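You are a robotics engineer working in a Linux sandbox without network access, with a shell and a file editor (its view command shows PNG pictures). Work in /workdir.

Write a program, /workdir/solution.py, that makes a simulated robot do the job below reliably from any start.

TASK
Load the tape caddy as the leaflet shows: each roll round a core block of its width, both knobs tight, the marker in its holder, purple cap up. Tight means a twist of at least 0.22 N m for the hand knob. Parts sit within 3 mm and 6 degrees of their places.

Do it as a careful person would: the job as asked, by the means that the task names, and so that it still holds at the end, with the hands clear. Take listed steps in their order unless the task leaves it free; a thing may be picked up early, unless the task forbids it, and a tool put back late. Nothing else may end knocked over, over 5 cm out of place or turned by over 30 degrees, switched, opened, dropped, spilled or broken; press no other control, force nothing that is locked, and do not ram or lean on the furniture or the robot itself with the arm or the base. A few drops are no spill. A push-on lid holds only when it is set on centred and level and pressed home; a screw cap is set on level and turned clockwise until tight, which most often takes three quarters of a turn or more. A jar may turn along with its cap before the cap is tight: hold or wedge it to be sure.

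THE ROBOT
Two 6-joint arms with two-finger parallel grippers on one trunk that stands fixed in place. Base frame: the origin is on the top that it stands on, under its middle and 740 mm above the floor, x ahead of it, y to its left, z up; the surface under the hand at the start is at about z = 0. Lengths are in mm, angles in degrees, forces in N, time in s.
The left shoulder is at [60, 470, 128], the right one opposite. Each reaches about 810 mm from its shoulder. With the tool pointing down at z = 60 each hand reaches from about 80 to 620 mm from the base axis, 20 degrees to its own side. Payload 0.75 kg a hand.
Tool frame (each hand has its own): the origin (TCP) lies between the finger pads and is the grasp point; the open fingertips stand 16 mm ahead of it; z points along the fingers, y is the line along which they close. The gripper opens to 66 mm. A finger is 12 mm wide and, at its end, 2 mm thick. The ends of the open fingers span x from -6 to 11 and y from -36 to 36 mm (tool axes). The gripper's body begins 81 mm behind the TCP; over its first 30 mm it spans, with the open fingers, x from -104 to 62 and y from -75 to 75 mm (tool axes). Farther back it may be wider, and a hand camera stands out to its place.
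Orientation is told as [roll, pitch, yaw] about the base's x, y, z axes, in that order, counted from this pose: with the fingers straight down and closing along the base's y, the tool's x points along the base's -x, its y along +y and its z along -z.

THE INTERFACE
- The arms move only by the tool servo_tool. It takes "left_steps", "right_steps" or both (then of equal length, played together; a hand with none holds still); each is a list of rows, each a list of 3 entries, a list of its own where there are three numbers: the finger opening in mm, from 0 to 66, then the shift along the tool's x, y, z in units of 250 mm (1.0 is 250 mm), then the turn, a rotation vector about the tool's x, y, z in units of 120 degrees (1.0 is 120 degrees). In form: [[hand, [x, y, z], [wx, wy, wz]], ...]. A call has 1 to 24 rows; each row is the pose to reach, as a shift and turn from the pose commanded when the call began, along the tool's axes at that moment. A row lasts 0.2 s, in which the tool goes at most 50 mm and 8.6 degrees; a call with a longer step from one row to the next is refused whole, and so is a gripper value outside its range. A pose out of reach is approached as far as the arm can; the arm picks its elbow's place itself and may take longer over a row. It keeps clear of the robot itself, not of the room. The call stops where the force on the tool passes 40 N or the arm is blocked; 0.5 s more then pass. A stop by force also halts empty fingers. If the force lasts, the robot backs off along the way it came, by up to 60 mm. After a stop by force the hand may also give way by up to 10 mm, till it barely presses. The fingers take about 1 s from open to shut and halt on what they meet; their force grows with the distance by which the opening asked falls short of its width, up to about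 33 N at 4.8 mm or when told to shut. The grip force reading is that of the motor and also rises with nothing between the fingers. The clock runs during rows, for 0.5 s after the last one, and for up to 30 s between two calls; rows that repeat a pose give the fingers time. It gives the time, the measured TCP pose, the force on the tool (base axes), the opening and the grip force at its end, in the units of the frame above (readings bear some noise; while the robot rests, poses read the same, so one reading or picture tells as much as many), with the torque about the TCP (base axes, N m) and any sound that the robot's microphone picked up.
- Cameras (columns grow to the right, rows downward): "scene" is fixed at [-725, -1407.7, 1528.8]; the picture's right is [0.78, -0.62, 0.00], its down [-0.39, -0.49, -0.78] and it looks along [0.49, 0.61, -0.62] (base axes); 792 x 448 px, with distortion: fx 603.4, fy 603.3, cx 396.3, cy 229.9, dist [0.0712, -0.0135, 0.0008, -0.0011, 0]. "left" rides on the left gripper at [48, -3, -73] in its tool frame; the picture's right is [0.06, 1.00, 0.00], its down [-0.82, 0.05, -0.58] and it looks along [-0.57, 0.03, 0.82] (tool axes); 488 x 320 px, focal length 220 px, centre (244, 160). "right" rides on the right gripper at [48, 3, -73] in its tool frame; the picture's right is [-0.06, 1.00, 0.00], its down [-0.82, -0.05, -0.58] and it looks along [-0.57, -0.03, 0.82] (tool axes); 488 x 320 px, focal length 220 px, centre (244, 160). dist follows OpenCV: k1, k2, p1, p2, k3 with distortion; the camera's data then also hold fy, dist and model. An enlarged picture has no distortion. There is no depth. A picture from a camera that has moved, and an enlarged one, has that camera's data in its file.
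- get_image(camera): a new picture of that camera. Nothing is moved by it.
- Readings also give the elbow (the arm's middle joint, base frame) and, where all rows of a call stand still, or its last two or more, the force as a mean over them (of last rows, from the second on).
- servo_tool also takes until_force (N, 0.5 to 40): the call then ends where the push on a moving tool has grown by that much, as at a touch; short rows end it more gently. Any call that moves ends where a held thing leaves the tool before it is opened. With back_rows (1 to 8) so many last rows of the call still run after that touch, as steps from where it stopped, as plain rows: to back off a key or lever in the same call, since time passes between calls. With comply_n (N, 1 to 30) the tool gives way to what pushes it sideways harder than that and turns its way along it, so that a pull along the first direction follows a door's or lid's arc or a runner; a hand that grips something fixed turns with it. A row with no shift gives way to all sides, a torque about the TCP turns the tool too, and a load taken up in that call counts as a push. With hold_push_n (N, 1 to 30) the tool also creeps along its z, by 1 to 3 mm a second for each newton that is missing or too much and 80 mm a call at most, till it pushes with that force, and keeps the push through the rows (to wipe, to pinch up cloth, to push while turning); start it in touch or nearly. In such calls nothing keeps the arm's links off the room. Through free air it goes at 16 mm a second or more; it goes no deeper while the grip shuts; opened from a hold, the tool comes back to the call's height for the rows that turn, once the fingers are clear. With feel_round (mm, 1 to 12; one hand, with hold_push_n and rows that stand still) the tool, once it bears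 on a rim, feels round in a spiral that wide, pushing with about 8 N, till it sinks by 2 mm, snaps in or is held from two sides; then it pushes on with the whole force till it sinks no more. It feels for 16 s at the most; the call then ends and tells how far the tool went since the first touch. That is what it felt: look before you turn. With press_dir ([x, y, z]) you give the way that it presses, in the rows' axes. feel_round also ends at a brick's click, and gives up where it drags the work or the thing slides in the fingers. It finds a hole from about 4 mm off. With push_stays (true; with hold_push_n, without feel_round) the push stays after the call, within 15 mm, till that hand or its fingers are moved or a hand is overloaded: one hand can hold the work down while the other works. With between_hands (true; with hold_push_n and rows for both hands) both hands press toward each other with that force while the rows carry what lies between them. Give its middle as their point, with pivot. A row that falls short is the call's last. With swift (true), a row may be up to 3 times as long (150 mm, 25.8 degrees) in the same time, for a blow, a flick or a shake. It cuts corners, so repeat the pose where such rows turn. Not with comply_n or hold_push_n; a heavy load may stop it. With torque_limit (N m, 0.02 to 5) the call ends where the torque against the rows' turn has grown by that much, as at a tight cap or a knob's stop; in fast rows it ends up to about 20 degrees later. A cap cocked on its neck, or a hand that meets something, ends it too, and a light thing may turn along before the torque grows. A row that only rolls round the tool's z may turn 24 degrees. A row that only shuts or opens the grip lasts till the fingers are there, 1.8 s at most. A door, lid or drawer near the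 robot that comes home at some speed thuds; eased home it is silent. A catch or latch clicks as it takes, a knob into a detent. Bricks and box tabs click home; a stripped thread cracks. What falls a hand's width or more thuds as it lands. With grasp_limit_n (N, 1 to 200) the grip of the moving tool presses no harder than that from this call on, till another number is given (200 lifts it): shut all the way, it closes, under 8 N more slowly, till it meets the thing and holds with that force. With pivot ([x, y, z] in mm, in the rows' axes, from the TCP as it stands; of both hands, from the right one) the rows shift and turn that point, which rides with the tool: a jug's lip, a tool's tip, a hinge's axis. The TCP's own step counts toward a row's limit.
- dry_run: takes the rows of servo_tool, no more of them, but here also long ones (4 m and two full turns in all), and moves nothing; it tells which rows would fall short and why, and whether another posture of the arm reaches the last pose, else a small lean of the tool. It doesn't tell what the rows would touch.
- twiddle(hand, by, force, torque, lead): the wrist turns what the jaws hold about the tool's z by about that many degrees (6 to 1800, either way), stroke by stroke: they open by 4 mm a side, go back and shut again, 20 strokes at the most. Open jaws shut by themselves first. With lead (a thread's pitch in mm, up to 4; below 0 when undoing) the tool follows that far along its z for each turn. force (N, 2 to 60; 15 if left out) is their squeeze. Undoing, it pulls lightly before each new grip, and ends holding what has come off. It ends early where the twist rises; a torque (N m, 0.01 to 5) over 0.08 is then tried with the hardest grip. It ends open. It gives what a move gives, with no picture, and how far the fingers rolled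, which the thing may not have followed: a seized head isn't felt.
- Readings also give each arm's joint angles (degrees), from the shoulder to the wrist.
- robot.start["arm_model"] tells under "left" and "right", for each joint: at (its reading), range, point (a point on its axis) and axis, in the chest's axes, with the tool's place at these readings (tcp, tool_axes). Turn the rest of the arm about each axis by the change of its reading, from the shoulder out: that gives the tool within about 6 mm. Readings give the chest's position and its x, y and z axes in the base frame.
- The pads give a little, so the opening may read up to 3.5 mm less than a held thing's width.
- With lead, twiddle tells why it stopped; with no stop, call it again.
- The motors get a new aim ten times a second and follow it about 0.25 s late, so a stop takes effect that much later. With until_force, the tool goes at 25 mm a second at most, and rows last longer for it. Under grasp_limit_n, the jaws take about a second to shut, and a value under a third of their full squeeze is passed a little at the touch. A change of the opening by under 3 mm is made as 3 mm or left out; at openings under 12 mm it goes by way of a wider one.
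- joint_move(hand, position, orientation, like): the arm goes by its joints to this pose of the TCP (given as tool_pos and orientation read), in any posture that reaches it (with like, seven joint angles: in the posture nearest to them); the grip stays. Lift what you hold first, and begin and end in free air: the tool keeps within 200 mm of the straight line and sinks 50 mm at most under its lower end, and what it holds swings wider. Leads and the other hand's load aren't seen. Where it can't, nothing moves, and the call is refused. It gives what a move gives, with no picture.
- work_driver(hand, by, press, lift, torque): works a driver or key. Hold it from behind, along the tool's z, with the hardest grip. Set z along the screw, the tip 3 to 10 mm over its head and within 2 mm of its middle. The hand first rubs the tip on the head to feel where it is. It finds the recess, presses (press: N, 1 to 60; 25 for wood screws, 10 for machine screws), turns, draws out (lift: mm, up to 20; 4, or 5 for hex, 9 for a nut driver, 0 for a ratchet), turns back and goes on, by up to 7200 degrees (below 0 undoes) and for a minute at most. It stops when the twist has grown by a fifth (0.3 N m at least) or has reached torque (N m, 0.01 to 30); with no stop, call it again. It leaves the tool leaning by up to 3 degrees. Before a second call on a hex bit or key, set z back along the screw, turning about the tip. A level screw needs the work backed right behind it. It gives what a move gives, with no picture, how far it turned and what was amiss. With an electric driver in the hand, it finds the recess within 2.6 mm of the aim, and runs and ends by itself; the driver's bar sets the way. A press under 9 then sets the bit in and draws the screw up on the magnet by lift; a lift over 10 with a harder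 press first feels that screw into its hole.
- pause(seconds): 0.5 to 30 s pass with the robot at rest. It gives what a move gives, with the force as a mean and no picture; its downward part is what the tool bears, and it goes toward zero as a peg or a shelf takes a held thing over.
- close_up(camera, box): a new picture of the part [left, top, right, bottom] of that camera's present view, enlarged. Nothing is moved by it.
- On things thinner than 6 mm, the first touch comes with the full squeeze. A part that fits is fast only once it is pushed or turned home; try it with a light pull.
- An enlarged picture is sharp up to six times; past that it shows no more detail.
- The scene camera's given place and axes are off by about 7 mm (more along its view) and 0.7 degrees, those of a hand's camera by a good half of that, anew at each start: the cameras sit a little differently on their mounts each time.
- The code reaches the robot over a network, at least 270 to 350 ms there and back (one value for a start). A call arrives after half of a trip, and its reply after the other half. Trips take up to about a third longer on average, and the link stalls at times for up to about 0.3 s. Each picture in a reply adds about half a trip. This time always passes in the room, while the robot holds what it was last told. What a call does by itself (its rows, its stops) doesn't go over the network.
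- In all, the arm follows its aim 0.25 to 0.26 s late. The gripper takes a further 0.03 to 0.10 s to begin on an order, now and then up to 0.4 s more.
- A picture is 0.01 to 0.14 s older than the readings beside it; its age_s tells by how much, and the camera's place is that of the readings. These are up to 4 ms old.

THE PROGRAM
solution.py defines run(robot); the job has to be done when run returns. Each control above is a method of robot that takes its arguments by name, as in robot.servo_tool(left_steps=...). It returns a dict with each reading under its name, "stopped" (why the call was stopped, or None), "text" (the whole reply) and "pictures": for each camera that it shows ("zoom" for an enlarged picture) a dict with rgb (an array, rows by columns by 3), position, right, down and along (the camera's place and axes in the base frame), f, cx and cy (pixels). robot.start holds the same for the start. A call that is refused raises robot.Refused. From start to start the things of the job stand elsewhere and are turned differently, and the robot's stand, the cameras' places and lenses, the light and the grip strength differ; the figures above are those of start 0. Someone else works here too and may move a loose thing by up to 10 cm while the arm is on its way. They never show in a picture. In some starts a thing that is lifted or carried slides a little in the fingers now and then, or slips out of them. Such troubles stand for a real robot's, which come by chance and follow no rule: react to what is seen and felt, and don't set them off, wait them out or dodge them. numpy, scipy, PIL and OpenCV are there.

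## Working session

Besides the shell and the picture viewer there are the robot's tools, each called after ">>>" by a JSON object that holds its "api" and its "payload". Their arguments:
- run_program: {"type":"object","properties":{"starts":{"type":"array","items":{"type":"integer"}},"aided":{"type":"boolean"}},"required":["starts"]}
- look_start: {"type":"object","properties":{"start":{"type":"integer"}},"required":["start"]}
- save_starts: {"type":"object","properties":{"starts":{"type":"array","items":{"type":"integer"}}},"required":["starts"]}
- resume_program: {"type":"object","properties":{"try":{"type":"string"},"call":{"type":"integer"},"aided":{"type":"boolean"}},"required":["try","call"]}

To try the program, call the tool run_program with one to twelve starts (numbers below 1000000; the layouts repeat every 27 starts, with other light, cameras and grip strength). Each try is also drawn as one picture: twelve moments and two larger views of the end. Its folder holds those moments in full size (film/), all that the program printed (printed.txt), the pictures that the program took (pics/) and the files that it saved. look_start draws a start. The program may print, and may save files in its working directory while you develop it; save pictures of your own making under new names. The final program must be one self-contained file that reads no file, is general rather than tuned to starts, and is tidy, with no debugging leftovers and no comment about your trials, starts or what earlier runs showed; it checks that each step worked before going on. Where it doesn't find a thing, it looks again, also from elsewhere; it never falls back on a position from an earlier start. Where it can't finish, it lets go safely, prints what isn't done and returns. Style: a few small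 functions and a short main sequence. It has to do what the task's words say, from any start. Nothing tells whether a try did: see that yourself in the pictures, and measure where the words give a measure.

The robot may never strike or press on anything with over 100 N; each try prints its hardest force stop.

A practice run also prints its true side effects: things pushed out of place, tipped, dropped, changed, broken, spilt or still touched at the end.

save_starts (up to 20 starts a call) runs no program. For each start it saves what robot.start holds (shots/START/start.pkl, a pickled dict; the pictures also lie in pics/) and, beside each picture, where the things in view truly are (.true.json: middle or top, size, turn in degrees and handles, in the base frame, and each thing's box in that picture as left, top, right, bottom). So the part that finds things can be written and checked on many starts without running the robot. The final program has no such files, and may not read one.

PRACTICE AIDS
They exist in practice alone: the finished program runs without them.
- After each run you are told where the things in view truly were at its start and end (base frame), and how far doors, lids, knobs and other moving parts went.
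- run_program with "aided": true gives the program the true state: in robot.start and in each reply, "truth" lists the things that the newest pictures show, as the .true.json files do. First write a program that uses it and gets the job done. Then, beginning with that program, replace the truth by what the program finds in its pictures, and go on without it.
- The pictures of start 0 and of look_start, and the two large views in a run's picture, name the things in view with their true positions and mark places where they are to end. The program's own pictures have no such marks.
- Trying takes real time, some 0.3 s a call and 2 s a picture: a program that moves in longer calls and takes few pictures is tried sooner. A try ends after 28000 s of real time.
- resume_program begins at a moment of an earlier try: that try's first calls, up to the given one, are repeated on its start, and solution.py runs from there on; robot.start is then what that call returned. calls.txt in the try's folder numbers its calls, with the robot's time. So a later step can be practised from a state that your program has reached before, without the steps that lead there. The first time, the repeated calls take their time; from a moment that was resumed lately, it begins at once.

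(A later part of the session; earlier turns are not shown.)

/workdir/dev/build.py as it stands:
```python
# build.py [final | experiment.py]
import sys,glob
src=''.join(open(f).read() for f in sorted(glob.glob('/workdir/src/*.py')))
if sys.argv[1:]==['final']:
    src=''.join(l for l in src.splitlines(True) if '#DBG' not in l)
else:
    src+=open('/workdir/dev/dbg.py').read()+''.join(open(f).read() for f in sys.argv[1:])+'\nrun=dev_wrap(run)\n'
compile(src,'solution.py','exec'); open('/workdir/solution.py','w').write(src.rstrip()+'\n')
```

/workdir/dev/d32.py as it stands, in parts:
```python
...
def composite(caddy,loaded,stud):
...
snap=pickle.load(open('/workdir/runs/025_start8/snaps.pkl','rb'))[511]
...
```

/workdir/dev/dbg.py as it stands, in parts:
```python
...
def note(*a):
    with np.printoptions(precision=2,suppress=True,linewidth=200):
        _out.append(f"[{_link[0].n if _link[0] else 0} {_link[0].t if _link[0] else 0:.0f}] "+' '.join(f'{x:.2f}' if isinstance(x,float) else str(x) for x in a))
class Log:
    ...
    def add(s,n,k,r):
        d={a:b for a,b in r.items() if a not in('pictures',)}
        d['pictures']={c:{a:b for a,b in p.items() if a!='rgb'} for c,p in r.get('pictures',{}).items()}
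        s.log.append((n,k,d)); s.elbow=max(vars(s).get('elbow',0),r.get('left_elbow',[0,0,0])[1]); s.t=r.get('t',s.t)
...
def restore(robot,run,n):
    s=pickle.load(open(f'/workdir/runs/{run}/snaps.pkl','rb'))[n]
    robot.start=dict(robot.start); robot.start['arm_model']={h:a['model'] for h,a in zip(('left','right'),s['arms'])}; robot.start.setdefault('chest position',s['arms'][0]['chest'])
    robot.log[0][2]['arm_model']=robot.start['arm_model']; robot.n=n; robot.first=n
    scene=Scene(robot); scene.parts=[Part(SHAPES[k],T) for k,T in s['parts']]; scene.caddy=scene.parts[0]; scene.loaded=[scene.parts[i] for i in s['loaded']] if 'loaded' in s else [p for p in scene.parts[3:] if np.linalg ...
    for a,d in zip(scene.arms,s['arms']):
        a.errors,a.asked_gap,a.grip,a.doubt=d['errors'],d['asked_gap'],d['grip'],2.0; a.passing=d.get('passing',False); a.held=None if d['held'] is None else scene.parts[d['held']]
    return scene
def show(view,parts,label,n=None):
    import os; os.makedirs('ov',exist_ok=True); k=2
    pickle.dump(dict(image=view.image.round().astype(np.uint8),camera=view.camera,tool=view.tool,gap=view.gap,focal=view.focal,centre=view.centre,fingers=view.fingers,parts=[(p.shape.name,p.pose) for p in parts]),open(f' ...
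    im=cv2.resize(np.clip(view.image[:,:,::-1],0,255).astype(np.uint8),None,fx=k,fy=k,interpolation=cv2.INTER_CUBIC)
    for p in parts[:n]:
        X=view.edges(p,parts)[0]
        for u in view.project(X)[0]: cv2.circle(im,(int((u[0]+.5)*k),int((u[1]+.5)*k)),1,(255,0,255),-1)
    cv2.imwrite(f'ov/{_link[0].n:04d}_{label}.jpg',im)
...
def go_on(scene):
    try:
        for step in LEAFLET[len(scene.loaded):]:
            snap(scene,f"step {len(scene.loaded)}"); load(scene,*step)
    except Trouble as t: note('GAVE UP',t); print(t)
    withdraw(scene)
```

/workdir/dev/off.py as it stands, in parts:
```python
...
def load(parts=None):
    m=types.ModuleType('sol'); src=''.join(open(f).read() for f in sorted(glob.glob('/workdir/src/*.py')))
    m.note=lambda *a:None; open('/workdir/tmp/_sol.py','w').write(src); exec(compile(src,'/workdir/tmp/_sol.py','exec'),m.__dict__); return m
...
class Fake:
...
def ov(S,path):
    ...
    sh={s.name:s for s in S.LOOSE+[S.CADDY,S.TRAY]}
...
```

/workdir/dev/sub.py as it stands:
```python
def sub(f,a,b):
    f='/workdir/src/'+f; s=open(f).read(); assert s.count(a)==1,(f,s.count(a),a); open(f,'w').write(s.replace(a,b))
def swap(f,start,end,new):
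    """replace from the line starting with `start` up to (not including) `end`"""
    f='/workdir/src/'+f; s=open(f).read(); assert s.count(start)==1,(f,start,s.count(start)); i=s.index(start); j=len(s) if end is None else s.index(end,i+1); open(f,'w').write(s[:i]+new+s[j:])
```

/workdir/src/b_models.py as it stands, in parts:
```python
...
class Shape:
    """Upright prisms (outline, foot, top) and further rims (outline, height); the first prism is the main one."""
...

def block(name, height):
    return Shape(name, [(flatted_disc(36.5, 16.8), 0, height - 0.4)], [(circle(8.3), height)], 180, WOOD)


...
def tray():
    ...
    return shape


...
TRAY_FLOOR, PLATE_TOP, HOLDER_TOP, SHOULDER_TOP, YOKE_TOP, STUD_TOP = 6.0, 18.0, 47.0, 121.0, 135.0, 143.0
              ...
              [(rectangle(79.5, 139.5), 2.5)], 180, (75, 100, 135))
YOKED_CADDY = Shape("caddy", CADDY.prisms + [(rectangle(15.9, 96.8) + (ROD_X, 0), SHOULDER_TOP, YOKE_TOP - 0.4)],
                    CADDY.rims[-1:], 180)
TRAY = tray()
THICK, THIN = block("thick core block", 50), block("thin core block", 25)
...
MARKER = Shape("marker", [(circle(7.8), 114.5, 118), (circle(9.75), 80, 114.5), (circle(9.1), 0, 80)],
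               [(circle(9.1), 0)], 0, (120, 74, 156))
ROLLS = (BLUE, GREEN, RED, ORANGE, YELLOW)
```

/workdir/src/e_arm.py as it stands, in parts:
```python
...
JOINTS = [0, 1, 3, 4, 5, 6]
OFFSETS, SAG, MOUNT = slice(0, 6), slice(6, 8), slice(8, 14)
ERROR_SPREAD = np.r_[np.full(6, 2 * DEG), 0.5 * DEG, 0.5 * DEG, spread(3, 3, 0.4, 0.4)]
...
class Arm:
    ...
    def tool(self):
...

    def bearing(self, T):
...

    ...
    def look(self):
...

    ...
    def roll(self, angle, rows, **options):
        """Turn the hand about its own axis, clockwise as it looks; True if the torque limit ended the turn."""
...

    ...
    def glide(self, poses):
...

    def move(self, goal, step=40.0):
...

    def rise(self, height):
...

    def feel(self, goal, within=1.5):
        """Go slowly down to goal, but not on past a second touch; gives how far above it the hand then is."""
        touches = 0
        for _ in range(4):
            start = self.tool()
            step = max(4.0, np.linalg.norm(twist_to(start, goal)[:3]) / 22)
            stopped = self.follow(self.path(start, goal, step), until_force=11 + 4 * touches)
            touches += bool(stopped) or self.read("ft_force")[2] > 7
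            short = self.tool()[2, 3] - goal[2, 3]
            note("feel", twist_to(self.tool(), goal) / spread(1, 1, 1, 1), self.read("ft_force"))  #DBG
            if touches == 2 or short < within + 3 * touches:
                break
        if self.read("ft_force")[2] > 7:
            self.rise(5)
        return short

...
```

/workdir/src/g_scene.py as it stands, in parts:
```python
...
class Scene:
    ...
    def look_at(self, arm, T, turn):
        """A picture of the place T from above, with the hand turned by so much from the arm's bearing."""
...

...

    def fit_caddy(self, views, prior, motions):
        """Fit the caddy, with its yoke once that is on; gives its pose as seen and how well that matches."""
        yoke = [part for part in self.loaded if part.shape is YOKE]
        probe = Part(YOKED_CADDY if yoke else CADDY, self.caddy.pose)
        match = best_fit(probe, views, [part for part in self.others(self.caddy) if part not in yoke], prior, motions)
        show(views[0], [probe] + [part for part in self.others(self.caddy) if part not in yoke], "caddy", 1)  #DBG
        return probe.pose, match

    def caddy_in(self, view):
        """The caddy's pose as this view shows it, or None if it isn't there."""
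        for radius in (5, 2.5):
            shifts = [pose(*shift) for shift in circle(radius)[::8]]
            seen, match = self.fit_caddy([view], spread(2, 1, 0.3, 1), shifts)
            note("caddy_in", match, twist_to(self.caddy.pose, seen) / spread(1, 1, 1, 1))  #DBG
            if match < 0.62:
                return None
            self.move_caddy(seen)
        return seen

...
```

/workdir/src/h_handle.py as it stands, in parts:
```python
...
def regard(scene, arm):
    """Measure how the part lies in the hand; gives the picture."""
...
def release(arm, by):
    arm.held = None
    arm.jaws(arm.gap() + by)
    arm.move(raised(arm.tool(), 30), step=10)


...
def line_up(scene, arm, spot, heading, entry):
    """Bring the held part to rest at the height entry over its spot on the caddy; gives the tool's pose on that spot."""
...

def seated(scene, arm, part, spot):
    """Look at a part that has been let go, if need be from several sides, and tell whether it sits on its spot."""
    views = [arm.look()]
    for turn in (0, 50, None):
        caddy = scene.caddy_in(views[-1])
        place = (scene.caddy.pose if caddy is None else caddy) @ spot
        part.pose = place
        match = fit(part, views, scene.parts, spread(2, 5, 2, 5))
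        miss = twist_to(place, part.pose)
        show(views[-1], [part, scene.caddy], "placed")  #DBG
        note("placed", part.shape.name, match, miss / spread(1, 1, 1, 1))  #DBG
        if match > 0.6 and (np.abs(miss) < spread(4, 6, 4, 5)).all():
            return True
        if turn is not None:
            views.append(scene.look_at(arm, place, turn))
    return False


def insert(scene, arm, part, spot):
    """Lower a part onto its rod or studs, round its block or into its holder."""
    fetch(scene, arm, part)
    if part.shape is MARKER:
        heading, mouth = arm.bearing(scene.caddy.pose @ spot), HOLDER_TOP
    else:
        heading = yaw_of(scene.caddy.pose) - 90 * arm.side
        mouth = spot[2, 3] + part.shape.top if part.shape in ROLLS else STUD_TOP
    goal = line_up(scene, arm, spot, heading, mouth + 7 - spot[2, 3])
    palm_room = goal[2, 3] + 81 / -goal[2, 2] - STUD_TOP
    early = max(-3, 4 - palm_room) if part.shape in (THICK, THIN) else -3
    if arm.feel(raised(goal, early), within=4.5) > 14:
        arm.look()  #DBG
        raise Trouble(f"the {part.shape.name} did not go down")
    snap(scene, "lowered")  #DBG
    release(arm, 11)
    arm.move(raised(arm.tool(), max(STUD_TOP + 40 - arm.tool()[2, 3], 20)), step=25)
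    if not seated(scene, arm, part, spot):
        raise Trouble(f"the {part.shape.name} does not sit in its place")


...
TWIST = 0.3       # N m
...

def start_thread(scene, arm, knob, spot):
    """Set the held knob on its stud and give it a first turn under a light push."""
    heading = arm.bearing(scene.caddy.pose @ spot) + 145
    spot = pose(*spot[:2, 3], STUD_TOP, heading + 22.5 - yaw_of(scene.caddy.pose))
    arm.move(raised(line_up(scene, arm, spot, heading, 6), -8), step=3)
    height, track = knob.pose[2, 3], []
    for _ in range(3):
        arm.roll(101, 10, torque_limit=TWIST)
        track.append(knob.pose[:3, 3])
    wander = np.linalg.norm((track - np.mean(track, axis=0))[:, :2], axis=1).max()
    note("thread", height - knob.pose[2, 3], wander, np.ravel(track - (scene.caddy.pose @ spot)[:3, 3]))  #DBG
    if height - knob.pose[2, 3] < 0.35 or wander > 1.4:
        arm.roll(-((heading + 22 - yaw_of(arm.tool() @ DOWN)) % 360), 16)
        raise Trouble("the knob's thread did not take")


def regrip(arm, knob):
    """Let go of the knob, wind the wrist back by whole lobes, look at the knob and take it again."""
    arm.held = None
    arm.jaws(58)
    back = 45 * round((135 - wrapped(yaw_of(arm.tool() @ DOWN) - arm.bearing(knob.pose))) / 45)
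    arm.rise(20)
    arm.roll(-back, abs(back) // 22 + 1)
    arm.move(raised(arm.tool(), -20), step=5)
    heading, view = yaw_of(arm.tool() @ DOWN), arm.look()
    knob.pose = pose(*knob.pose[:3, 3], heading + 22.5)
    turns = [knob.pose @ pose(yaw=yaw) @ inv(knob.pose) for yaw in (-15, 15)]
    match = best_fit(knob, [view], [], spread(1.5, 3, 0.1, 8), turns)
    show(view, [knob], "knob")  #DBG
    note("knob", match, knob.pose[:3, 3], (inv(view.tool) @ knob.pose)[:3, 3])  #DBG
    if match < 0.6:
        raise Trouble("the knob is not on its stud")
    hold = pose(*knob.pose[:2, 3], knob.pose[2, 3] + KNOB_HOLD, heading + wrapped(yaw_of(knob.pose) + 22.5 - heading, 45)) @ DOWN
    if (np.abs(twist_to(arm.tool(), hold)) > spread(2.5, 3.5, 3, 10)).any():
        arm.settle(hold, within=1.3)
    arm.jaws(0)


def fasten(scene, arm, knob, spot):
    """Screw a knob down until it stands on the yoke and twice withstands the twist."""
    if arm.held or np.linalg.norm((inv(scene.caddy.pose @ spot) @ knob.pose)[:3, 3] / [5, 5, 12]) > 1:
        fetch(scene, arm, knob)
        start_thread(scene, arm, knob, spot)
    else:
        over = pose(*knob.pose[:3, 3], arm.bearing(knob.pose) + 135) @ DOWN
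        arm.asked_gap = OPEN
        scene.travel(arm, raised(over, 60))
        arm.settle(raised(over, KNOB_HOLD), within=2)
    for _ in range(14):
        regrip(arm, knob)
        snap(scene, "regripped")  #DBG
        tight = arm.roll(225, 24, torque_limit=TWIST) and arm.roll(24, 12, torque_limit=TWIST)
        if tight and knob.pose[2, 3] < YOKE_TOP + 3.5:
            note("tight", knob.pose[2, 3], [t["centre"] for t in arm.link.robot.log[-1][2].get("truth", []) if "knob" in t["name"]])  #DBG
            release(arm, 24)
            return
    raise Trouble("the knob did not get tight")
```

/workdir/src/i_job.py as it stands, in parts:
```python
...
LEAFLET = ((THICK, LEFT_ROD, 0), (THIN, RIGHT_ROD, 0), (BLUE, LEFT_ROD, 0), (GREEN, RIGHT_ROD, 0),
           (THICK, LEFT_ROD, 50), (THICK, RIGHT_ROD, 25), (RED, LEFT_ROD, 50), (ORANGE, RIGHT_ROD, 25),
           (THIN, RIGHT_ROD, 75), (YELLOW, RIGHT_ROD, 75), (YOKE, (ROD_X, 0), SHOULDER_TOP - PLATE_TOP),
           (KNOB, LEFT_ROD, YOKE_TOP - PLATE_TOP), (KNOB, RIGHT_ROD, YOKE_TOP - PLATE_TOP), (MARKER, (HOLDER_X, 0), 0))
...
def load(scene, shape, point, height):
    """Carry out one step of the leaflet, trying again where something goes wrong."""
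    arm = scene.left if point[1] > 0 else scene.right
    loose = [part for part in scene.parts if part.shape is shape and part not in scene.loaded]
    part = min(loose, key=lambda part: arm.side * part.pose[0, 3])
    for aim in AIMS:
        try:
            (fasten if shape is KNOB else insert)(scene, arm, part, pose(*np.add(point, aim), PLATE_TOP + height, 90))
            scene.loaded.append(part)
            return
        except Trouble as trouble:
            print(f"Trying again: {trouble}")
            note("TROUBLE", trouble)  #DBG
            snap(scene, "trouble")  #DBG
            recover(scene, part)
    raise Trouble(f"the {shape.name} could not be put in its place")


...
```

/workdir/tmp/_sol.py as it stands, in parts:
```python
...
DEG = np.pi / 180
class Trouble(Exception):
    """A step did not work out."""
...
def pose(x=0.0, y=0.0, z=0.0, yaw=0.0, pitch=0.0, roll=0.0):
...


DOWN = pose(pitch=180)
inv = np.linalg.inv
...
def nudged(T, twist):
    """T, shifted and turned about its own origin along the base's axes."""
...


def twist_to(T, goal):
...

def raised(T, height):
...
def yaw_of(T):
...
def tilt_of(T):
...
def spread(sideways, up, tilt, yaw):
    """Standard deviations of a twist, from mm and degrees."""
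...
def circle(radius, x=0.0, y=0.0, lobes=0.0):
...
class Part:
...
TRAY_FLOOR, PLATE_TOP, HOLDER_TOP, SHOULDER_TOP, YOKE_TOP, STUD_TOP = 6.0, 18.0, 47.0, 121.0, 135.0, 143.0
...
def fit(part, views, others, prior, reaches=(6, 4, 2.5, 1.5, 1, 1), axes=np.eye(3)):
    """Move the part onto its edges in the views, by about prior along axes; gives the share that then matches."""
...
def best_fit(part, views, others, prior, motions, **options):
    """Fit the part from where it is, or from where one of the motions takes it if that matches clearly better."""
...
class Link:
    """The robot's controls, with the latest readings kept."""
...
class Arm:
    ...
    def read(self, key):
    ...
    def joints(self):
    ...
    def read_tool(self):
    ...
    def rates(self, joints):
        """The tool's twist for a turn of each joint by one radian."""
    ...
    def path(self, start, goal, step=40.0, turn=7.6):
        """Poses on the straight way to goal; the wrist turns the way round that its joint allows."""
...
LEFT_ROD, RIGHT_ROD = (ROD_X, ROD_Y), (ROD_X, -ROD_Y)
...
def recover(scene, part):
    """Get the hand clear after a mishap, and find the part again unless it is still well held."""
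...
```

```bash
cd /workdir/dev && cat > d34.py <<'E'
from off import *
S=load()
rows=[]
for run in ['025_start3','025_start8','022_start5','019_start1','022_start4']:
    log=pickle.load(open('/workdir/runs/'+run+'/log.pkl','rb')); link=S.Link(Fake(log[0][2])); arms={h:S.Arm(link,h) for h in('left','right')}
    prev=None
    for i,(n,k,r) in enumerate(log):
        if n!='servo_tool': continue
        h='left' if 'left_steps' in k else 'right'; st=k[h+'_steps']; a=arms[h]
        if prev is not None and prev[0]==h and len(prev[1])==2 and np.abs(prev[1][-1][1]).max()<1e-3 and not r['stopped']:
            link.state=prev[2]; T0=a.read_tool(); j0=a.joints(); link.state=r; T1=a.read_tool(); j1=a.joints()
            sh=T0[:3,:3]@np.array(st[-1][1])*250; ro=T0[:3,:3]@np.array(st[-1][2])*120*S.DEG
            if sh[2]>25 and sh[2]<50:
                jm=(j0+j1)/2; R=a.rates(jm); want=np.linalg.solve(R,np.r_[sh,ro])/S.DEG
                lost=(want-(j1-j0))*np.sign(want); rad=T0[:2,3]-a.shoulder[:2]; rad/=np.linalg.norm(rad)
                d=(T1[:3,3]-T0[:3,3])-sh
                kind='open' if prev[1][-1][0]>0 else 'shut'
                rows.append((kind,round(S.tilt_of(T0@S.DOWN)),T0[2,3],want,lost,np.array([d[:2]@rad,np.cross(rad,d[:2])*a.side,d[2]])))
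        prev=(h,st,r)
for kind in('open','shut'):
    for lean in(0,1):
        R=[r for r in rows if r[0]==kind and (r[1]>10)==lean]
        if R: print(kind,lean,len(R),'want',np.mean([np.abs(r[3]) for r in R],0),'lost',np.mean([r[4] for r in R],0),np.std([r[4] for r in R],0),'drift',np.mean([r[5] for r in R],0),np.std([r[5] for r in R],0))
for r in rows:
    if r[0]=='open' and r[1]>17 and r[2]<70: print(r)
E
python3 d34.py 2>&1 | grep -v Deprec | cut -c1-230 | head -40
```

```text
  rows.append((kind,round(S.tilt_of(T0@S.DOWN)),T0[2,3],want,lost,np.array([d[:2]@rad,np.cross(rad,d[:2])*a.side,d[2]])))
open 0 38 want [0.   1.93 3.46 0.02 4.94 0.05] lost [0.01 1.4  0.42 0.03 0.11 0.03] [0.07 0.47 0.43 0.08 0.32 0.17] drift [ -3.56  -0.07 -12.13] [2.05 0.5  7.7 ]
open 1 50 want [0.   1.66 3.4  0.81 4.76 1.63] lost [-0.02  1.33  0.45  0.09  0.28  0.17] [0.12 0.47 0.42 0.21 0.47 0.3 ] drift [ -2.16  -0.46 -13.84] [1.42 0.95 5.74]
shut 0 38 want [0.   4.85 3.95 0.02 8.8  0.03] lost [0.   1.38 0.61 0.03 0.32 0.08] [0.15 0.5  0.23 0.11 0.24 0.26] drift [ -4.59   0.03 -11.86] [1.07 0.75 5.27]
shut 1 46 want [0.   4.63 3.39 1.53 7.77 2.28] lost [-0.02  1.51  0.5   0.08  0.36  0.11] [0.11 0.32 0.35 0.3  0.25 0.45] drift [ -3.83  -0.31 -14.19] [1.52 0.87 3.12]
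('open', 18, np.float64(55.5), array([-0.  , -2.15, -2.5 , -0.83,  4.48,  1.5 ]), array([ 0.1 ,  1.75,  0.5 ,  0.13, -0.22,  0.  ]), array([ -4.87,  -2.03, -18.4 ]))
('open', 19, np.float64(60.8), array([-0.  , -1.96, -2.63, -0.74,  4.38,  1.58]), array([0.1 , 1.96, 0.43, 0.04, 0.08, 0.18]), array([ -4.13,  -1.13, -20.17]))
('open', 21, np.float64(60.1), array([-0.  , -2.41, -2.41, -1.41,  4.48,  2.28]), array([-0.5 ,  1.41,  1.01,  0.51,  0.78,  0.48]), array([ -3.99,   3.08, -16.78]))
('open', 26, np.float64(37.4), array([-0.  , -2.76, -1.87, -1.86,  4.11,  2.84]), array([-0.1 ,  1.66, -0.03, -0.14, -0.19, -0.06]), array([ -2.61,   0.32, -14.85]))
('open', 18, np.float64(57.7), array([-0.  , -1.96, -2.61, -0.73,  4.39,  1.48]), array([0.  , 1.86, 0.41, 0.33, 0.09, 0.28]), array([ -4.  ,  -0.89, -19.4 ]))
('open', 19, np.float64(62.0), array([ 0.  , -2.08, -2.59, -0.81,  4.46,  1.59]), array([0.  , 1.28, 0.79, 0.41, 0.46, 0.19]), array([ -3.63,  -1.09, -15.71]))
('open', 19, np.float64(63.1), array([-0.  , -2.17, -2.55, -0.93,  4.53,  1.61]), array([-0.2 ,  1.77,  0.55,  0.43,  0.13,  0.41]), array([ -3.82,   0.63, -17.91]))
('open', 27, np.float64(38.9), array([-0.  , -2.92, -1.8 , -2.24,  4.13,  3.2 ]), array([ 0.1 ,  1.52,  0.6 , -0.36,  1.03,  0.7 ]), array([ -3.3 ,   0.78, -17.  ]))
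('open', 20, np.float64(65.6), array([ 0.  , -2.01, -2.63, -0.77,  4.48,  1.42]), array([-0.1 ,  2.01, -0.07, -0.13,  0.08, -0.38]), array([ -1.13,  -1.37, -17.87]))
('open', 19, np.float64(67.2), array([ 0.  , -1.93, -2.74, -0.75,  4.46,  1.56]), array([ 0.  ,  1.93,  0.04,  0.05, -0.04, -0.04]), array([ -2.01,  -0.45, -17.57]))
('open', 21, np.float64(68.4), array([ 0.  , -2.24, -2.53, -0.97,  4.59,  1.6 ]), array([0.  , 2.04, 0.33, 0.07, 0.69, 0.3 ]), array([ -1.8 ,   0.03, -19.88]))
('open', 23, np.float64(40.6), array([ 0.  , -2.72, -1.95, -1.62,  4.27,  2.49]), array([-0.1 ,  1.52,  0.95,  0.42,  1.77,  0.79]), array([ -1.74,  -0.  , -17.15]))
('open', 21, np.float64(59.7), array([ 0.  , -2.05, -2.57, -0.82,  4.41,  1.61]), array([0.  , 1.75, 0.47, 0.02, 0.41, 0.11]), array([ -2.41,  -0.02, -17.7 ]))
('open', 29, np.float64(63.7), array([-0.  , -2.55, -2.26, -2.07,  4.25,  3.06]), array([ 0.  ,  1.55,  0.46, -0.03,  0.65, -0.14]), array([ -1.41,   0.4 , -15.92]))
('open', 24, np.float64(33.9), array([-0.  , -2.91, -1.85, -2.32,  4.24,  3.19]), array([-0.2 ,  1.61,  0.45,  0.22,  0.14, -0.01]), array([ -4.17,   0.88, -14.57]))
('open', 19, np.float64(61.6), array([ 0.  , -2.07, -2.57, -0.78,  4.44,  1.55]), array([ 0.  ,  1.97, -0.33,  0.08,  0.14,  0.15]), array([  0.13,   0.3 , -15.17]))
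('open', 22, np.float64(68.5), array([ 0.  , -2.09, -2.56, -0.8 ,  4.48,  1.44]), array([-0.2 ,  1.59,  0.96, -0.2 ,  0.88, -0.26]), array([ -3.56,  -1.85, -20.5 ]))
('open', 21, np.float64(65.8), array([ 0.  , -2.37, -2.47, -1.13,  4.6 ,  1.89]), array([0.1 , 1.37, 0.77, 0.23, 0.4 , 0.19]), array([ -4.42,  -0.45, -15.68]))
('open', 29, np.float64(48.4), array([ 0.  , -2.85, -1.9 , -2.23,  4.27,  3.03]), array([ 0.2 ,  1.35,  0.3 , -0.27, -0.03, -0.37]), array([ -4.03,   1.51, -14.19]))
```

```bash
cd /workdir/dev && cat >> d32.py <<'E'
print('--- stud only')
for stud in((3.7,142.1,0),(4,141.8,2.8),(3.9,141.9,2.9)):
    for f in fs:
        n=int(os.path.basename(f)[:4]); v,parts=ov(S,f); z6=ov(S,f.replace(f'{n:04d}_wide',f'{n+2:04d}_zoom6'))[0]; z3=ov(S,f.replace(f'{n:04d}_wide',f'{n+1:04d}_zoom3'))[0]
        loaded=[parts[i] for i in snap['loaded']]; others=[p for p in parts[1:] if p not in loaded]
        p=S.Part(composite(parts[0].pose,loaded,(3.7,142.1,0)),parts[0].pose)
        for r in(5,2.5): m=S.best_fit(p,[v],others,S.spread(2,1,.3,1),[S.pose(*s) for s in S.circle(r)[::8]])
        out=[at(p)]
        for z in (z3,z6):
            q=S.Part(composite(parts[0].pose,[],stud),p.pose); m=S.fit(q,[z],parts[1:],S.spread(1.5,.05,.02,.02),(1.5,1,.7,.5,.5)); out+=[round(m,2),at(q)]
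        print(stud,n,*out)
E
python3 d32.py | sed -n '/stud only/,$p'
```

```text
--- stud only
(3.7, 142.1, 0) 515 [-0.47  0.62  2.14] 0.58 [-0.13  0.35  2.14] 0.59 [-0.14  0.33  2.14]
(3.7, 142.1, 0) 519 [-0.19  0.43  1.4 ] 0.71 [0.13 0.35 1.4 ] 0.83 [0.02 0.12 1.4 ]
(3.7, 142.1, 0) 523 [-0.31  0.48  1.94] 0.0 [-0.31  0.48  1.94] 0.0 [-0.31  0.48  1.94]
(3.7, 142.1, 0) 527 [0.1  0.48 1.53] 0.77 [0.13 0.16 1.53] 0.86 [0.35 0.17 1.53]
(3.7, 142.1, 0) 531 [-0.88  0.37  1.38] 0.0 [-0.88  0.37  1.38] 0.0 [-0.88  0.37  1.38]
(3.7, 142.1, 0) 535 [-0.88  1.14  1.96] 0.71 [-0.89  1.05  1.97] 0.72 [-0.95  1.05  1.97]
(4, 141.8, 2.8) 515 [-0.47  0.62  2.14] 0.46 [-0.32  0.61  2.14] 0.38 [-0.56  0.45  2.14]
(4, 141.8, 2.8) 519 [-0.19  0.43  1.4 ] 0.58 [0.13 0.77 1.39] 0.75 [ 0.07 -0.5   1.41]
(4, 141.8, 2.8) 523 [-0.31  0.48  1.94] 0.0 [-0.31  0.48  1.94] 0.0 [-0.31  0.48  1.94]
(4, 141.8, 2.8) 527 [0.1  0.48 1.53] 0.6 [-0.3   0.46  1.53] 0.66 [0.04 0.48 1.53]
(4, 141.8, 2.8) 531 [-0.88  0.37  1.38] 0.0 [-0.88  0.37  1.38] 0.0 [-0.88  0.37  1.38]
(4, 141.8, 2.8) 535 [-0.88  1.14  1.96] 0.82 [-1.04  0.77  1.97] 0.84 [-1.    0.69  1.97]
(3.9, 141.9, 2.9) 515 [-0.47  0.62  2.14] 0.41 [-0.37  0.43  2.14] 0.37 [-0.31  0.49  2.14]
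(3.9, 141.9, 2.9) 519 [-0.19  0.43  1.4 ] 0.63 [0.07 0.65 1.39] 0.71 [ 0.06 -0.4   1.4 ]
(3.9, 141.9, 2.9) 523 [-0.31  0.48  1.94] 0.0 [-0.31  0.48  1.94] 0.0 [-0.31  0.48  1.94]
(3.9, 141.9, 2.9) 527 [0.1  0.48 1.53] 0.64 [-0.17  0.38  1.53] 0.66 [0.14 0.38 1.53]
(3.9, 141.9, 2.9) 531 [-0.88  0.37  1.38] 0.0 [-0.88  0.37  1.38] 0.0 [-0.88  0.37  1.38]
(3.9, 141.9, 2.9) 535 [-0.88  1.14  1.96] 0.84 [-1.01  0.76  1.97] 0.84 [-1.02  0.73  1.97]
```

```bash
cd /workdir/dev && python3 - <<'E'
from sub import *
swap('b_models.py','YOKED_CADDY = ','TRAY = tray()','') if 'YOKED_CADDY = ' in open('/workdir/src/b_models.py').read() else swap('a_head.py','YOKED_CADDY = ','TRAY = tray()','')
E
grep -n "class Shape" ../src/*.py; grep -n "def as_\|rise(" ../src/*.py
```

```text
../src/b_models.py:4:class Shape:
../src/e_arm.py:164:    def rise(self, height):
../src/e_arm.py:180:            self.rise(5)
../src/h_handle.py:129:    arm.rise(105 if part.shape is MARKER else 45)
../src/h_handle.py:268:    arm.rise(20)
../src/i_job.py:19:        arm.rise(30)
```

```bash
cd /workdir/dev && python3 - <<'E'
from sub import *
sub('b_models.py','''def block(name, height):''','''def assembly(base, parts):
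    """One shape, in the base's frame, of a part and the parts that stand on it."""
    prisms, rims = [], []
    for part in [base] + parts:
        T, shape = inv(base.pose) @ part.pose, part.shape
        turn, shift, lift = T[:2, :2].T, T[:2, 3], T[2, 3]
        prisms += [(outline @ turn + shift, foot + lift, top + lift) for outline, foot, top in shape.prisms]
        rims += [(outline @ turn + shift, z + lift) for outline, z in shape.rims[len(shape.prisms):]]
    return Shape(base.shape.name, prisms, rims, base.shape.period)


def block(name, height):''')
swap('g_scene.py','    def fit_caddy(self','    def caddy_in','''    def fit_caddy(self, views, prior, motions):
        """Fit the caddy together with its load; gives its pose as seen and how well that matches."""
        probe = Part(assembly(self.caddy, self.loaded), self.caddy.pose)
        others = [part for part in self.others(self.caddy) if part not in self.loaded]
        match = best_fit(probe, views, others, prior, motions)
        show(views[0], [probe] + others, "caddy", 1)  #DBG
        return probe.pose, match

''')
swap('e_arm.py','    def rise(self, height):','    def feel(','''    def rise(self, height):
        self.move(raised(self.tool(), height), step=5)

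    def lift(self, height):
        """Rise straight out of a tight place: each joint first takes up its friction, then all start together."""
        start, slack = self.tool(), self.rates(self.joints()) @ FRICTION
        self.glide([nudged(T, slack) for T in [start] + self.path(start, raised(start, height), 10)])

''')
sub('e_arm.py','''OFFSETS, SAG''','''FRICTION = np.array([0, -1.5, -0.5, 0, 0.25, 0]) * DEG  # motion lost in each joint between sinking and rising
OFFSETS, SAG''')
sub('h_handle.py','arm.rise(105 if part.shape is MARKER else 45)','arm.lift(95 if part.shape is MARKER else 35)')
sub('i_job.py','arm.rise(30)','arm.lift(25)')
sub('h_handle.py','''    arm.move(raised(arm.tool(), 30), step=10)''','''    arm.lift(25)''')
sub('h_handle.py','''    arm.move(raised(arm.tool(), -20), step=5)''','''    arm.rise(-20)''')
swap('h_handle.py','def seated(','def insert(','''def seated(scene, arm, part, spot):
    """Look at a part that has been let go, if need be from several sides, and tell whether it sits on its spot."""
    views = [arm.look()]
    for turn in (0, 50, None):
        caddy = scene.caddy_in(views[-1])
        place = (scene.caddy.pose if caddy is None else caddy) @ spot
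        part.pose = place
        match = fit(part, views, scene.parts, spread(2, 5, 2, 5))
        miss = twist_to(place, part.pose)
        show(views[-1], [part, scene.caddy], "placed")  #DBG
        note("placed", part.shape.name, match, miss / spread(1, 1, 1, 1))  #DBG
        if match > 0.6 and (np.abs(miss) < spread(4, 6, 4, 5)).all():
            play = [1, 1, 0, 0, 0, 0] if part.shape in ROLLS else [0, 0, 0, 0, 0, 1]
            part.pose = nudged(scene.caddy.pose @ spot, miss * play)
            return True
        if turn is not None:
            views.append(scene.look_at(arm, place, turn))
    return False


''')
sub('h_handle.py','def insert(scene, arm, part, spot):','def insert(scene, arm, part, spot, aim):')
sub('h_handle.py','goal = line_up(scene, arm, spot, heading, mouth + 7 - spot[2, 3])','goal = line_up(scene, arm, aim @ spot, heading, mouth + 7 - spot[2, 3])')
sub('h_handle.py','    release(arm, 11)\n','    release(arm, 7)\n')
swap('h_handle.py','def start_thread(','def regrip(','''def holds_fast(arm):
    """Try the held part with a light pull."""
    height = arm.tool()[2, 3]
    for step in range(1, 10):
        arm.rise(4)
        note("  pull", arm.tool()[2, 3] - height, arm.read("ft_force"))  #DBG
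        if arm.read("ft_force")[2] < -9:
            arm.rise(-4 * step)
            return True
        if arm.tool()[2, 3] > height + 8:
            break
    return False


def start_thread(scene, arm, knob, spot):
    """Set the held knob on its stud and give it a first turn under a light push."""
    heading = arm.bearing(scene.caddy.pose @ spot) + 145
    spot = pose(*spot[:2, 3], STUD_TOP, heading + 22.5 - yaw_of(scene.caddy.pose))
    arm.move(raised(line_up(scene, arm, spot, heading, 6), -10), step=3)
    height, track = knob.pose[2, 3], []  #DBG
    for _ in range(3):
        arm.roll(101, 10, torque_limit=TWIST)
        track.append(knob.pose[:3, 3])  #DBG
    wander = np.linalg.norm((track - np.mean(track, axis=0))[:, :2], axis=1).max()  #DBG
    note("thread", height - knob.pose[2, 3], wander, np.ravel(track - (scene.caddy.pose @ spot)[:3, 3]))  #DBG
    if not holds_fast(arm):
        arm.roll(-((heading + 22 - yaw_of(arm.tool() @ DOWN)) % 360), 16)
        raise Trouble("the knob's thread did not take")


''')
sub('h_handle.py','def fasten(scene, arm, knob, spot):','def fasten(scene, arm, knob, spot, aim):')
sub('h_handle.py','start_thread(scene, arm, knob, spot)\n    else','start_thread(scene, arm, knob, aim @ spot)\n    else')
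sub('h_handle.py','''            release(arm, 24)
''','''            release(arm, 24)
            knob.pose = scene.caddy.pose @ spot
''')
sub('i_job.py','''pose(*np.add(point, aim), PLATE_TOP + height, 90))''','''pose(*point, PLATE_TOP + height, 90), pose(*aim))''')
E
cat > e16.py <<'E'
AIMS=((4,2),(0,0),(0,0),(0,0))
def run(robot):
    scene=restore(robot,'025_start8',511); L,R=scene.arms; L.lift(25); regard(scene,L)
    load(scene,*LEAFLET[11]); snap(scene,'step 12')
    go_on(scene)
E
cd /workdir && python3 dev/build.py dev/e16.py
```

```text
(no output)
```

>>> {"api": "resume_program", "payload": {"try": "025_start8", "call": 511, "aided": true}}

```text
start 8: the program ran to its end; ended at 1082 s after 109 calls; force stops 2, the hardest at 40 N; side effects: caddy knob is still touched; picture: runs/027_start8/film.png
truly, at the start (base frame, mm): caddy base middle [397.0, -16.0, 72.0], turned -89.0 degrees; thick core block middle [242.0, -235.0, 31.0], turned -90.0 degrees; blue court tape middle [237.0, 240.0, 31.0], turned -90.0 degrees; thin core block middle [446.0, -235.0, 19.0], turned -90.0 degrees; green court tape middle [295.0, 360.0, 19.0], turned -90.0 degrees; thick core block middle [310.0, -235.0, 31.0], turned -90.0 degrees; red court tape middle [428.0, 359.0, 31.0], turned -90.0 degrees; thick core block middle [514.0, -235.0, 31.0], turned -90.0 degrees; orange court tape middle [467.0, 239.0, 31.0], turned -90.0 degrees; thin core block middle [378.0, -235.0, 19.0], turned -90.0 degrees; yellow court tape middle [352.0, 240.0, 19.0], turned -90.0 degrees; carrying yoke middle [316.0, -333.0, 13.0], turned -1.0 degrees; chalk marker middle [508.0, -380.0, 65.0], turned -90.0 degrees; hand knob middle [277.0, -400.0, 17.0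], turned -113.0 degrees; hand knob middle [396.0, -400.0, 17.0], turned 29.0 degrees; parts tray middle [378.0, -300.0, 13.0], turned -90.0 degrees
truly, at the end (base frame, mm): caddy base middle [396.0, -15.0, 72.0], turned -89.0 degrees; blue court tape middle [413.0, 60.0, 43.0], turned -164.0 degrees; green court tape middle [415.0, -89.0, 31.0], turned -133.0 degrees; thick core block middle [412.0, 61.0, 93.0], turned -89.0 degrees; red court tape middle [413.0, 61.0, 93.0], turned -161.0 degrees; thick core block middle [416.0, -89.0, 68.0], turned -88.0 degrees; orange court tape middle [417.0, -89.0, 68.0], turned -132.0 degrees; thin core block middle [415.0, -89.0, 106.0], turned -88.0 degrees; yellow court tape middle [415.0, -89.0, 106.0], turned -114.0 degrees; carrying yoke middle [414.0, -14.0, 128.0], turned 91.0 degrees; chalk marker middle [509.0, -379.0, 65.0], turned -90.0 degrees; hand knob middle [412.0, 61.0, 152.0], turned 135.0 degrees; hand knob middle [413.0, 67.0, 217.0], turned -151.0 degrees; parts tray middle [379.0, -298.0, 13.0], turned -90.0 degrees; caddy leaflet middle [679.0, 21.0, 133.0], turned -90.0 degrees; parts tray middle [352.0, 300.0, 8.0], turned -90.0 degrees
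Trying again: the knob's thread did not take
Trying again: the knob is not on its stud
Trying again: the left arm was stopped: stopped in row 8 (left hand): the force on the tool passed its limit at 40 N (the readings are from after the stop); the commanded pose is now the measured one
Trying again: the left arm was stopped: stopped in row 8 (left hand): the force on the tool passed its limit at 40 N (the readings are from after the stop); the commanded pose is now the measured one
Traceback (most recent call last):
  File "solution.py", line 1377, in run
    try: fn(rb)
         ~~^^^^
  File "solution.py", line 1415, in run
    load(scene,*LEAFLET[11]); snap(scene,'step 12')
    ~~~~^^^^^^^^^^^^^^^^^^^^
  File "solution.py", line 1330, in load
    raise Trouble(f"the {shape.name} could not be put in its place")
<run_path>.Trouble: the hand knob could not be put in its place
```

```bash
cd /workdir && cat runs/027_start8/out.txt | sed -E 's/ +/ /g; s/\[ /[/g' | cut -c1-190 | grep -v -E "cand| settle " | head -90
```

```text
[513 874] regard hand knob 0.89 [-0.53 0.4 0.12 -0.38 0.04 -0.59] 30.70
[516 877] regard hand knob 0.88 [0.62 0.06 0.15 0.17 -0.01 0.55] 30.70
[516 877] caddy_in 0.89 [-0.49 3.66 0.17 -0. 0.27 -0.35]
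[516 877] caddy_in 0.90 [-0.09 -0.12 0.25 -0.03 0.25 -0.05]
[517 880] SNAP before settle
[522 890] regard hand knob 0.92 [-0.42 -0.23 -0.38 0.46 -0.14 0.28] 30.70
[522 890] off [-0.68 -1.04 0.01]
[522 890] SNAP settled
[526 902] thread 0.00 0.00 [-20.91 -461.91 -137.19 -20.91 -461.91 -137.19 -20.91 -461.91 -137.19]
[527 903] pull 4.40 [-5.4, 6.7, -4.2]
[528 904] pull 10.31 [-6.6, 8.8, -4.7]
[529 908] TROUBLE the knob's thread did not take
[529 908] SNAP trouble
[531 910] regard hand knob 0.86 [-0. -0.16 0.07 -0.74 0.3 -0.56] 30.70
[534 913] regard hand knob 0.82 [-0.29 0.42 0.5 -0.38 -0.63 0.42] 30.70
[534 913] caddy_in 0.87 [0.12 0.26 -0.01 0.06 0.44 0.38]
[534 913] caddy_in 0.87 [0.03 0.02 -0.01 0.07 0.44 0.02]
[535 916] SNAP before settle
[542 930] regard hand knob 0.90 [0.59 -0.07 -0.51 0.9 0.36 0.05] 30.70
[542 930] off [-0.29 0.49 -1.37]
[542 930] SNAP settled
[546 942] thread 0.00 0.00 [-16.55 -460.25 -137.19 -16.55 -460.25 -137.19 -16.55 -460.25 -137.19]
[547 943] pull 0.09 [-7.4, 9.5, -14.7]
[553 953] knob 0.00 [397.56 -400.14 5.81] [416.64 -192.19 155.28]
[553 953] TROUBLE the knob is not on its stud
[553 953] SNAP trouble
[565 980] found hand knob [397.29 -398.56 16.25] 0.00 0.91 [218.4 100.35 89.54]
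[565 980] SNAP locate 13 4
[567 980] pick right hand knob [397.29 -398.56 28.75] 96.98 0.00 0
[569 986] confirm hand knob 0.89 [-0.11 0.38 -0.15 0. 0. -0.47]
[571 988] confirm hand knob 0.93 [0.05 0.66 -0.22 0. -0. -0.07]
[572 991] feel [1.28 0.55 -2.47 -0.01 -0.11 0.05] [0.4, 0.4, 2.9]
[573 992] feel [-0.42 -0.01 0.33 -0.13 -0.12 0.13] [0.1, 1.2, 2.8]
[574 994] gap 30.70 27.20
[576 996] regard hand knob 0.87 [-0.26 0.71 0.91 0.18 -0.65 -0.01] 30.70
[577 996] set_down right [205.7 0.12 22.37] 90.00 0.58 0.00
[580 1005] feel [0.69 -1.63 -2.57 -0.4 0.09 0.18] [-0.5, -0.8, 6.6]
[586 1014] pick left hand knob [204.31 1.63 23. ] -90.05 0.00 0
[588 1018] confirm hand knob 0.86 [1.2 -1.43 -0.07 -0. 0. -0.31]
[590 1020] confirm hand knob 0.90 [-0.45 -0. -0.08 0. -0. 0.02]
[591 1023] feel [0.67 0.64 -1.35 0.34 -0.18 0.21] [1.0, -1.3, 1.6]
[592 1024] feel [-0.09 0.17 0.16 0.13 0.05 0.15] [1.6, -2.2, 3.2]
[593 1026] gap 30.70 27.00
[595 1028] regard hand knob 0.91 [-0.35 -0.42 0.2 0.82 0.16 0.24] 30.70
[599 1039] regard hand knob 0.85 [-0.27 0.18 -0.17 -0.23 -1.27 0.06] 30.70
[599 1039] caddy_in 0.92 [-0.76 0.39 0.29 -0.15 0.34 0.51]
[599 1039] caddy_in 0.92 [-0.06 0.04 0.28 -0.14 0.34 -0. ]
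[600 1042] SNAP before settle
[607 1059] stopped left stopped in row 8 (left hand): the force on the tool passed its limit at 40 N (the readings are from after the [414.48 61.4 177.86] [7.5, -9.4, 8.4]
[607 1059] TROUBLE the left arm was stopped: stopped in row 8 (left hand): the force on the tool passed its limit at 40 N (the readings are from after the stop); the commanded pose is now th
[607 1059] SNAP trouble
[609 1061] regard hand knob 0.90 [-0.93 -0.12 -4.96 0.3 -1.2 0.48] 30.40
[611 1063] regard hand knob 0.91 [0.61 -0.34 -0.26 -0.11 0.36 -0.13] 30.40
[611 1063] caddy_in 0.89 [0.35 -0.29 0.48 -0.22 0.28 0.11]
[611 1063] caddy_in 0.89 [0.16 -0.07 0.48 -0.23 0.3 0.12]
[612 1066] SNAP before settle
[618 1080] stopped left stopped in row 8 (left hand): the force on the tool passed its limit at 40 N (the readings are from after the [416.78 63.69 177.84] [-4.0, 3.3, -2.7]
[618 1080] TROUBLE the left arm was stopped: stopped in row 8 (left hand): the force on the tool passed its limit at 40 N (the readings are from after the stop); the commanded pose is now th
[618 1080] SNAP trouble
[620 1082] regard hand knob 0.87 [-0.09 0.3 -0.25 0.92 -0.18 -0.02] 30.40
[620 1082] Traceback (most recent call last):
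 File "solution.py", line 1377, in run
 try: fn(rb)
 ~~^^^^
 File "solution.py", line 1415, in run
 load(scene,*LEAFLET[11]); snap(scene,'step 12')
 ~~~~^^^^^^^^^^^^^^^^^^^^
 File "solution.py", line 1330, in load
 raise Trouble(f"the {shape.name} could not be put in its place")
<run_path>.Trouble: the hand knob could not be put in its place

[620 1082] max elbow y 492.10
```

```bash
cd /workdir/dev && cat > e16.py <<'E'
def run(robot):
    scene=restore(robot,'025_start8',511); L,R=scene.arms; L.lift(25); regard(scene,L); knob=L.held
    for aim in ((-3,-2),(0,0),(0,0),(0,0)):
        try: fasten(scene,L,knob,pose(*LEFT_ROD,YOKE_TOP,90),pose(*aim)); scene.loaded.append(knob); break
        except Trouble as t: note('TROUBLE',t); recover(scene,knob)
    go_on(scene)
E
cd /workdir && python3 dev/build.py dev/e16.py
```

```text
(no output)
```

>>> {"api": "resume_program", "payload": {"try": "025_start8", "call": 511, "aided": true}}

```text
start 8: the program ran to its end; ended at 1383 s after 237 calls; force stops 0; side effects: none; picture: runs/028_start8/film.png
truly, at the start (base frame, mm): caddy base middle [397.0, -16.0, 72.0], turned -89.0 degrees; thick core block middle [242.0, -235.0, 31.0], turned -90.0 degrees; blue court tape middle [237.0, 240.0, 31.0], turned -90.0 degrees; thin core block middle [446.0, -235.0, 19.0], turned -90.0 degrees; green court tape middle [295.0, 360.0, 19.0], turned -90.0 degrees; thick core block middle [310.0, -235.0, 31.0], turned -90.0 degrees; red court tape middle [428.0, 359.0, 31.0], turned -90.0 degrees; thick core block middle [514.0, -235.0, 31.0], turned -90.0 degrees; orange court tape middle [467.0, 239.0, 31.0], turned -90.0 degrees; thin core block middle [378.0, -235.0, 19.0], turned -90.0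 degrees; yellow court tape middle [352.0, 240.0, 19.0], turned -90.0 degrees; carrying yoke middle [316.0, -333.0, 13.0], turned -1.0 degrees; chalk marker middle [508.0, -380.0, 65.0], turned -90.0 degrees; hand knob middle [277.0, -400.0, 17.0], turned -113.0 degrees; hand knob middle [396.0, -400.0, 17.0], turned 29.0 degrees; parts tray middle [378.0, -300.0, 13.0], turned -90.0 degrees
truly, at the end (base frame, mm): caddy base middle [392.0, -16.0, 72.0], turned -89.0 degrees; thick core block middle [409.0, 59.0, 43.0], turned -89.0 degrees; blue court tape middle [409.0, 59.0, 43.0], turned -165.0 degrees; green court tape middle [410.0, -90.0, 31.0], turned -134.0 degrees; thick core block middle [409.0, 60.0, 93.0], turned -89.0 degrees; red court tape middle [409.0, 60.0, 93.0], turned -162.0 degrees; thick core block middle [411.0, -90.0, 68.0], turned -89.0 degrees; orange court tape middle [412.0, -90.0, 68.0], turned -132.0 degrees; thin core block middle [411.0, -90.0, 106.0], turned -89.0 degrees; yellow court tape middle [410.0, -90.0, 106.0], turned -114.0 degrees; carrying yoke middle [410.0, -15.0, 128.0], turned 90.0 degrees; chalk marker middle [334.0, -17.0, 77.0], turned -46.0 degrees; hand knob middle [409.0, 59.0, 145.0], turned 87.0 degrees; hand knob middle [411.0, -91.0, 145.0], turned 138.0 degrees; parts tray middle [352.0, 300.0, 8.0], turned -90.0 degrees; parts tray middle [379.0, -298.0, 13.0], turned -90.0 degrees
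```

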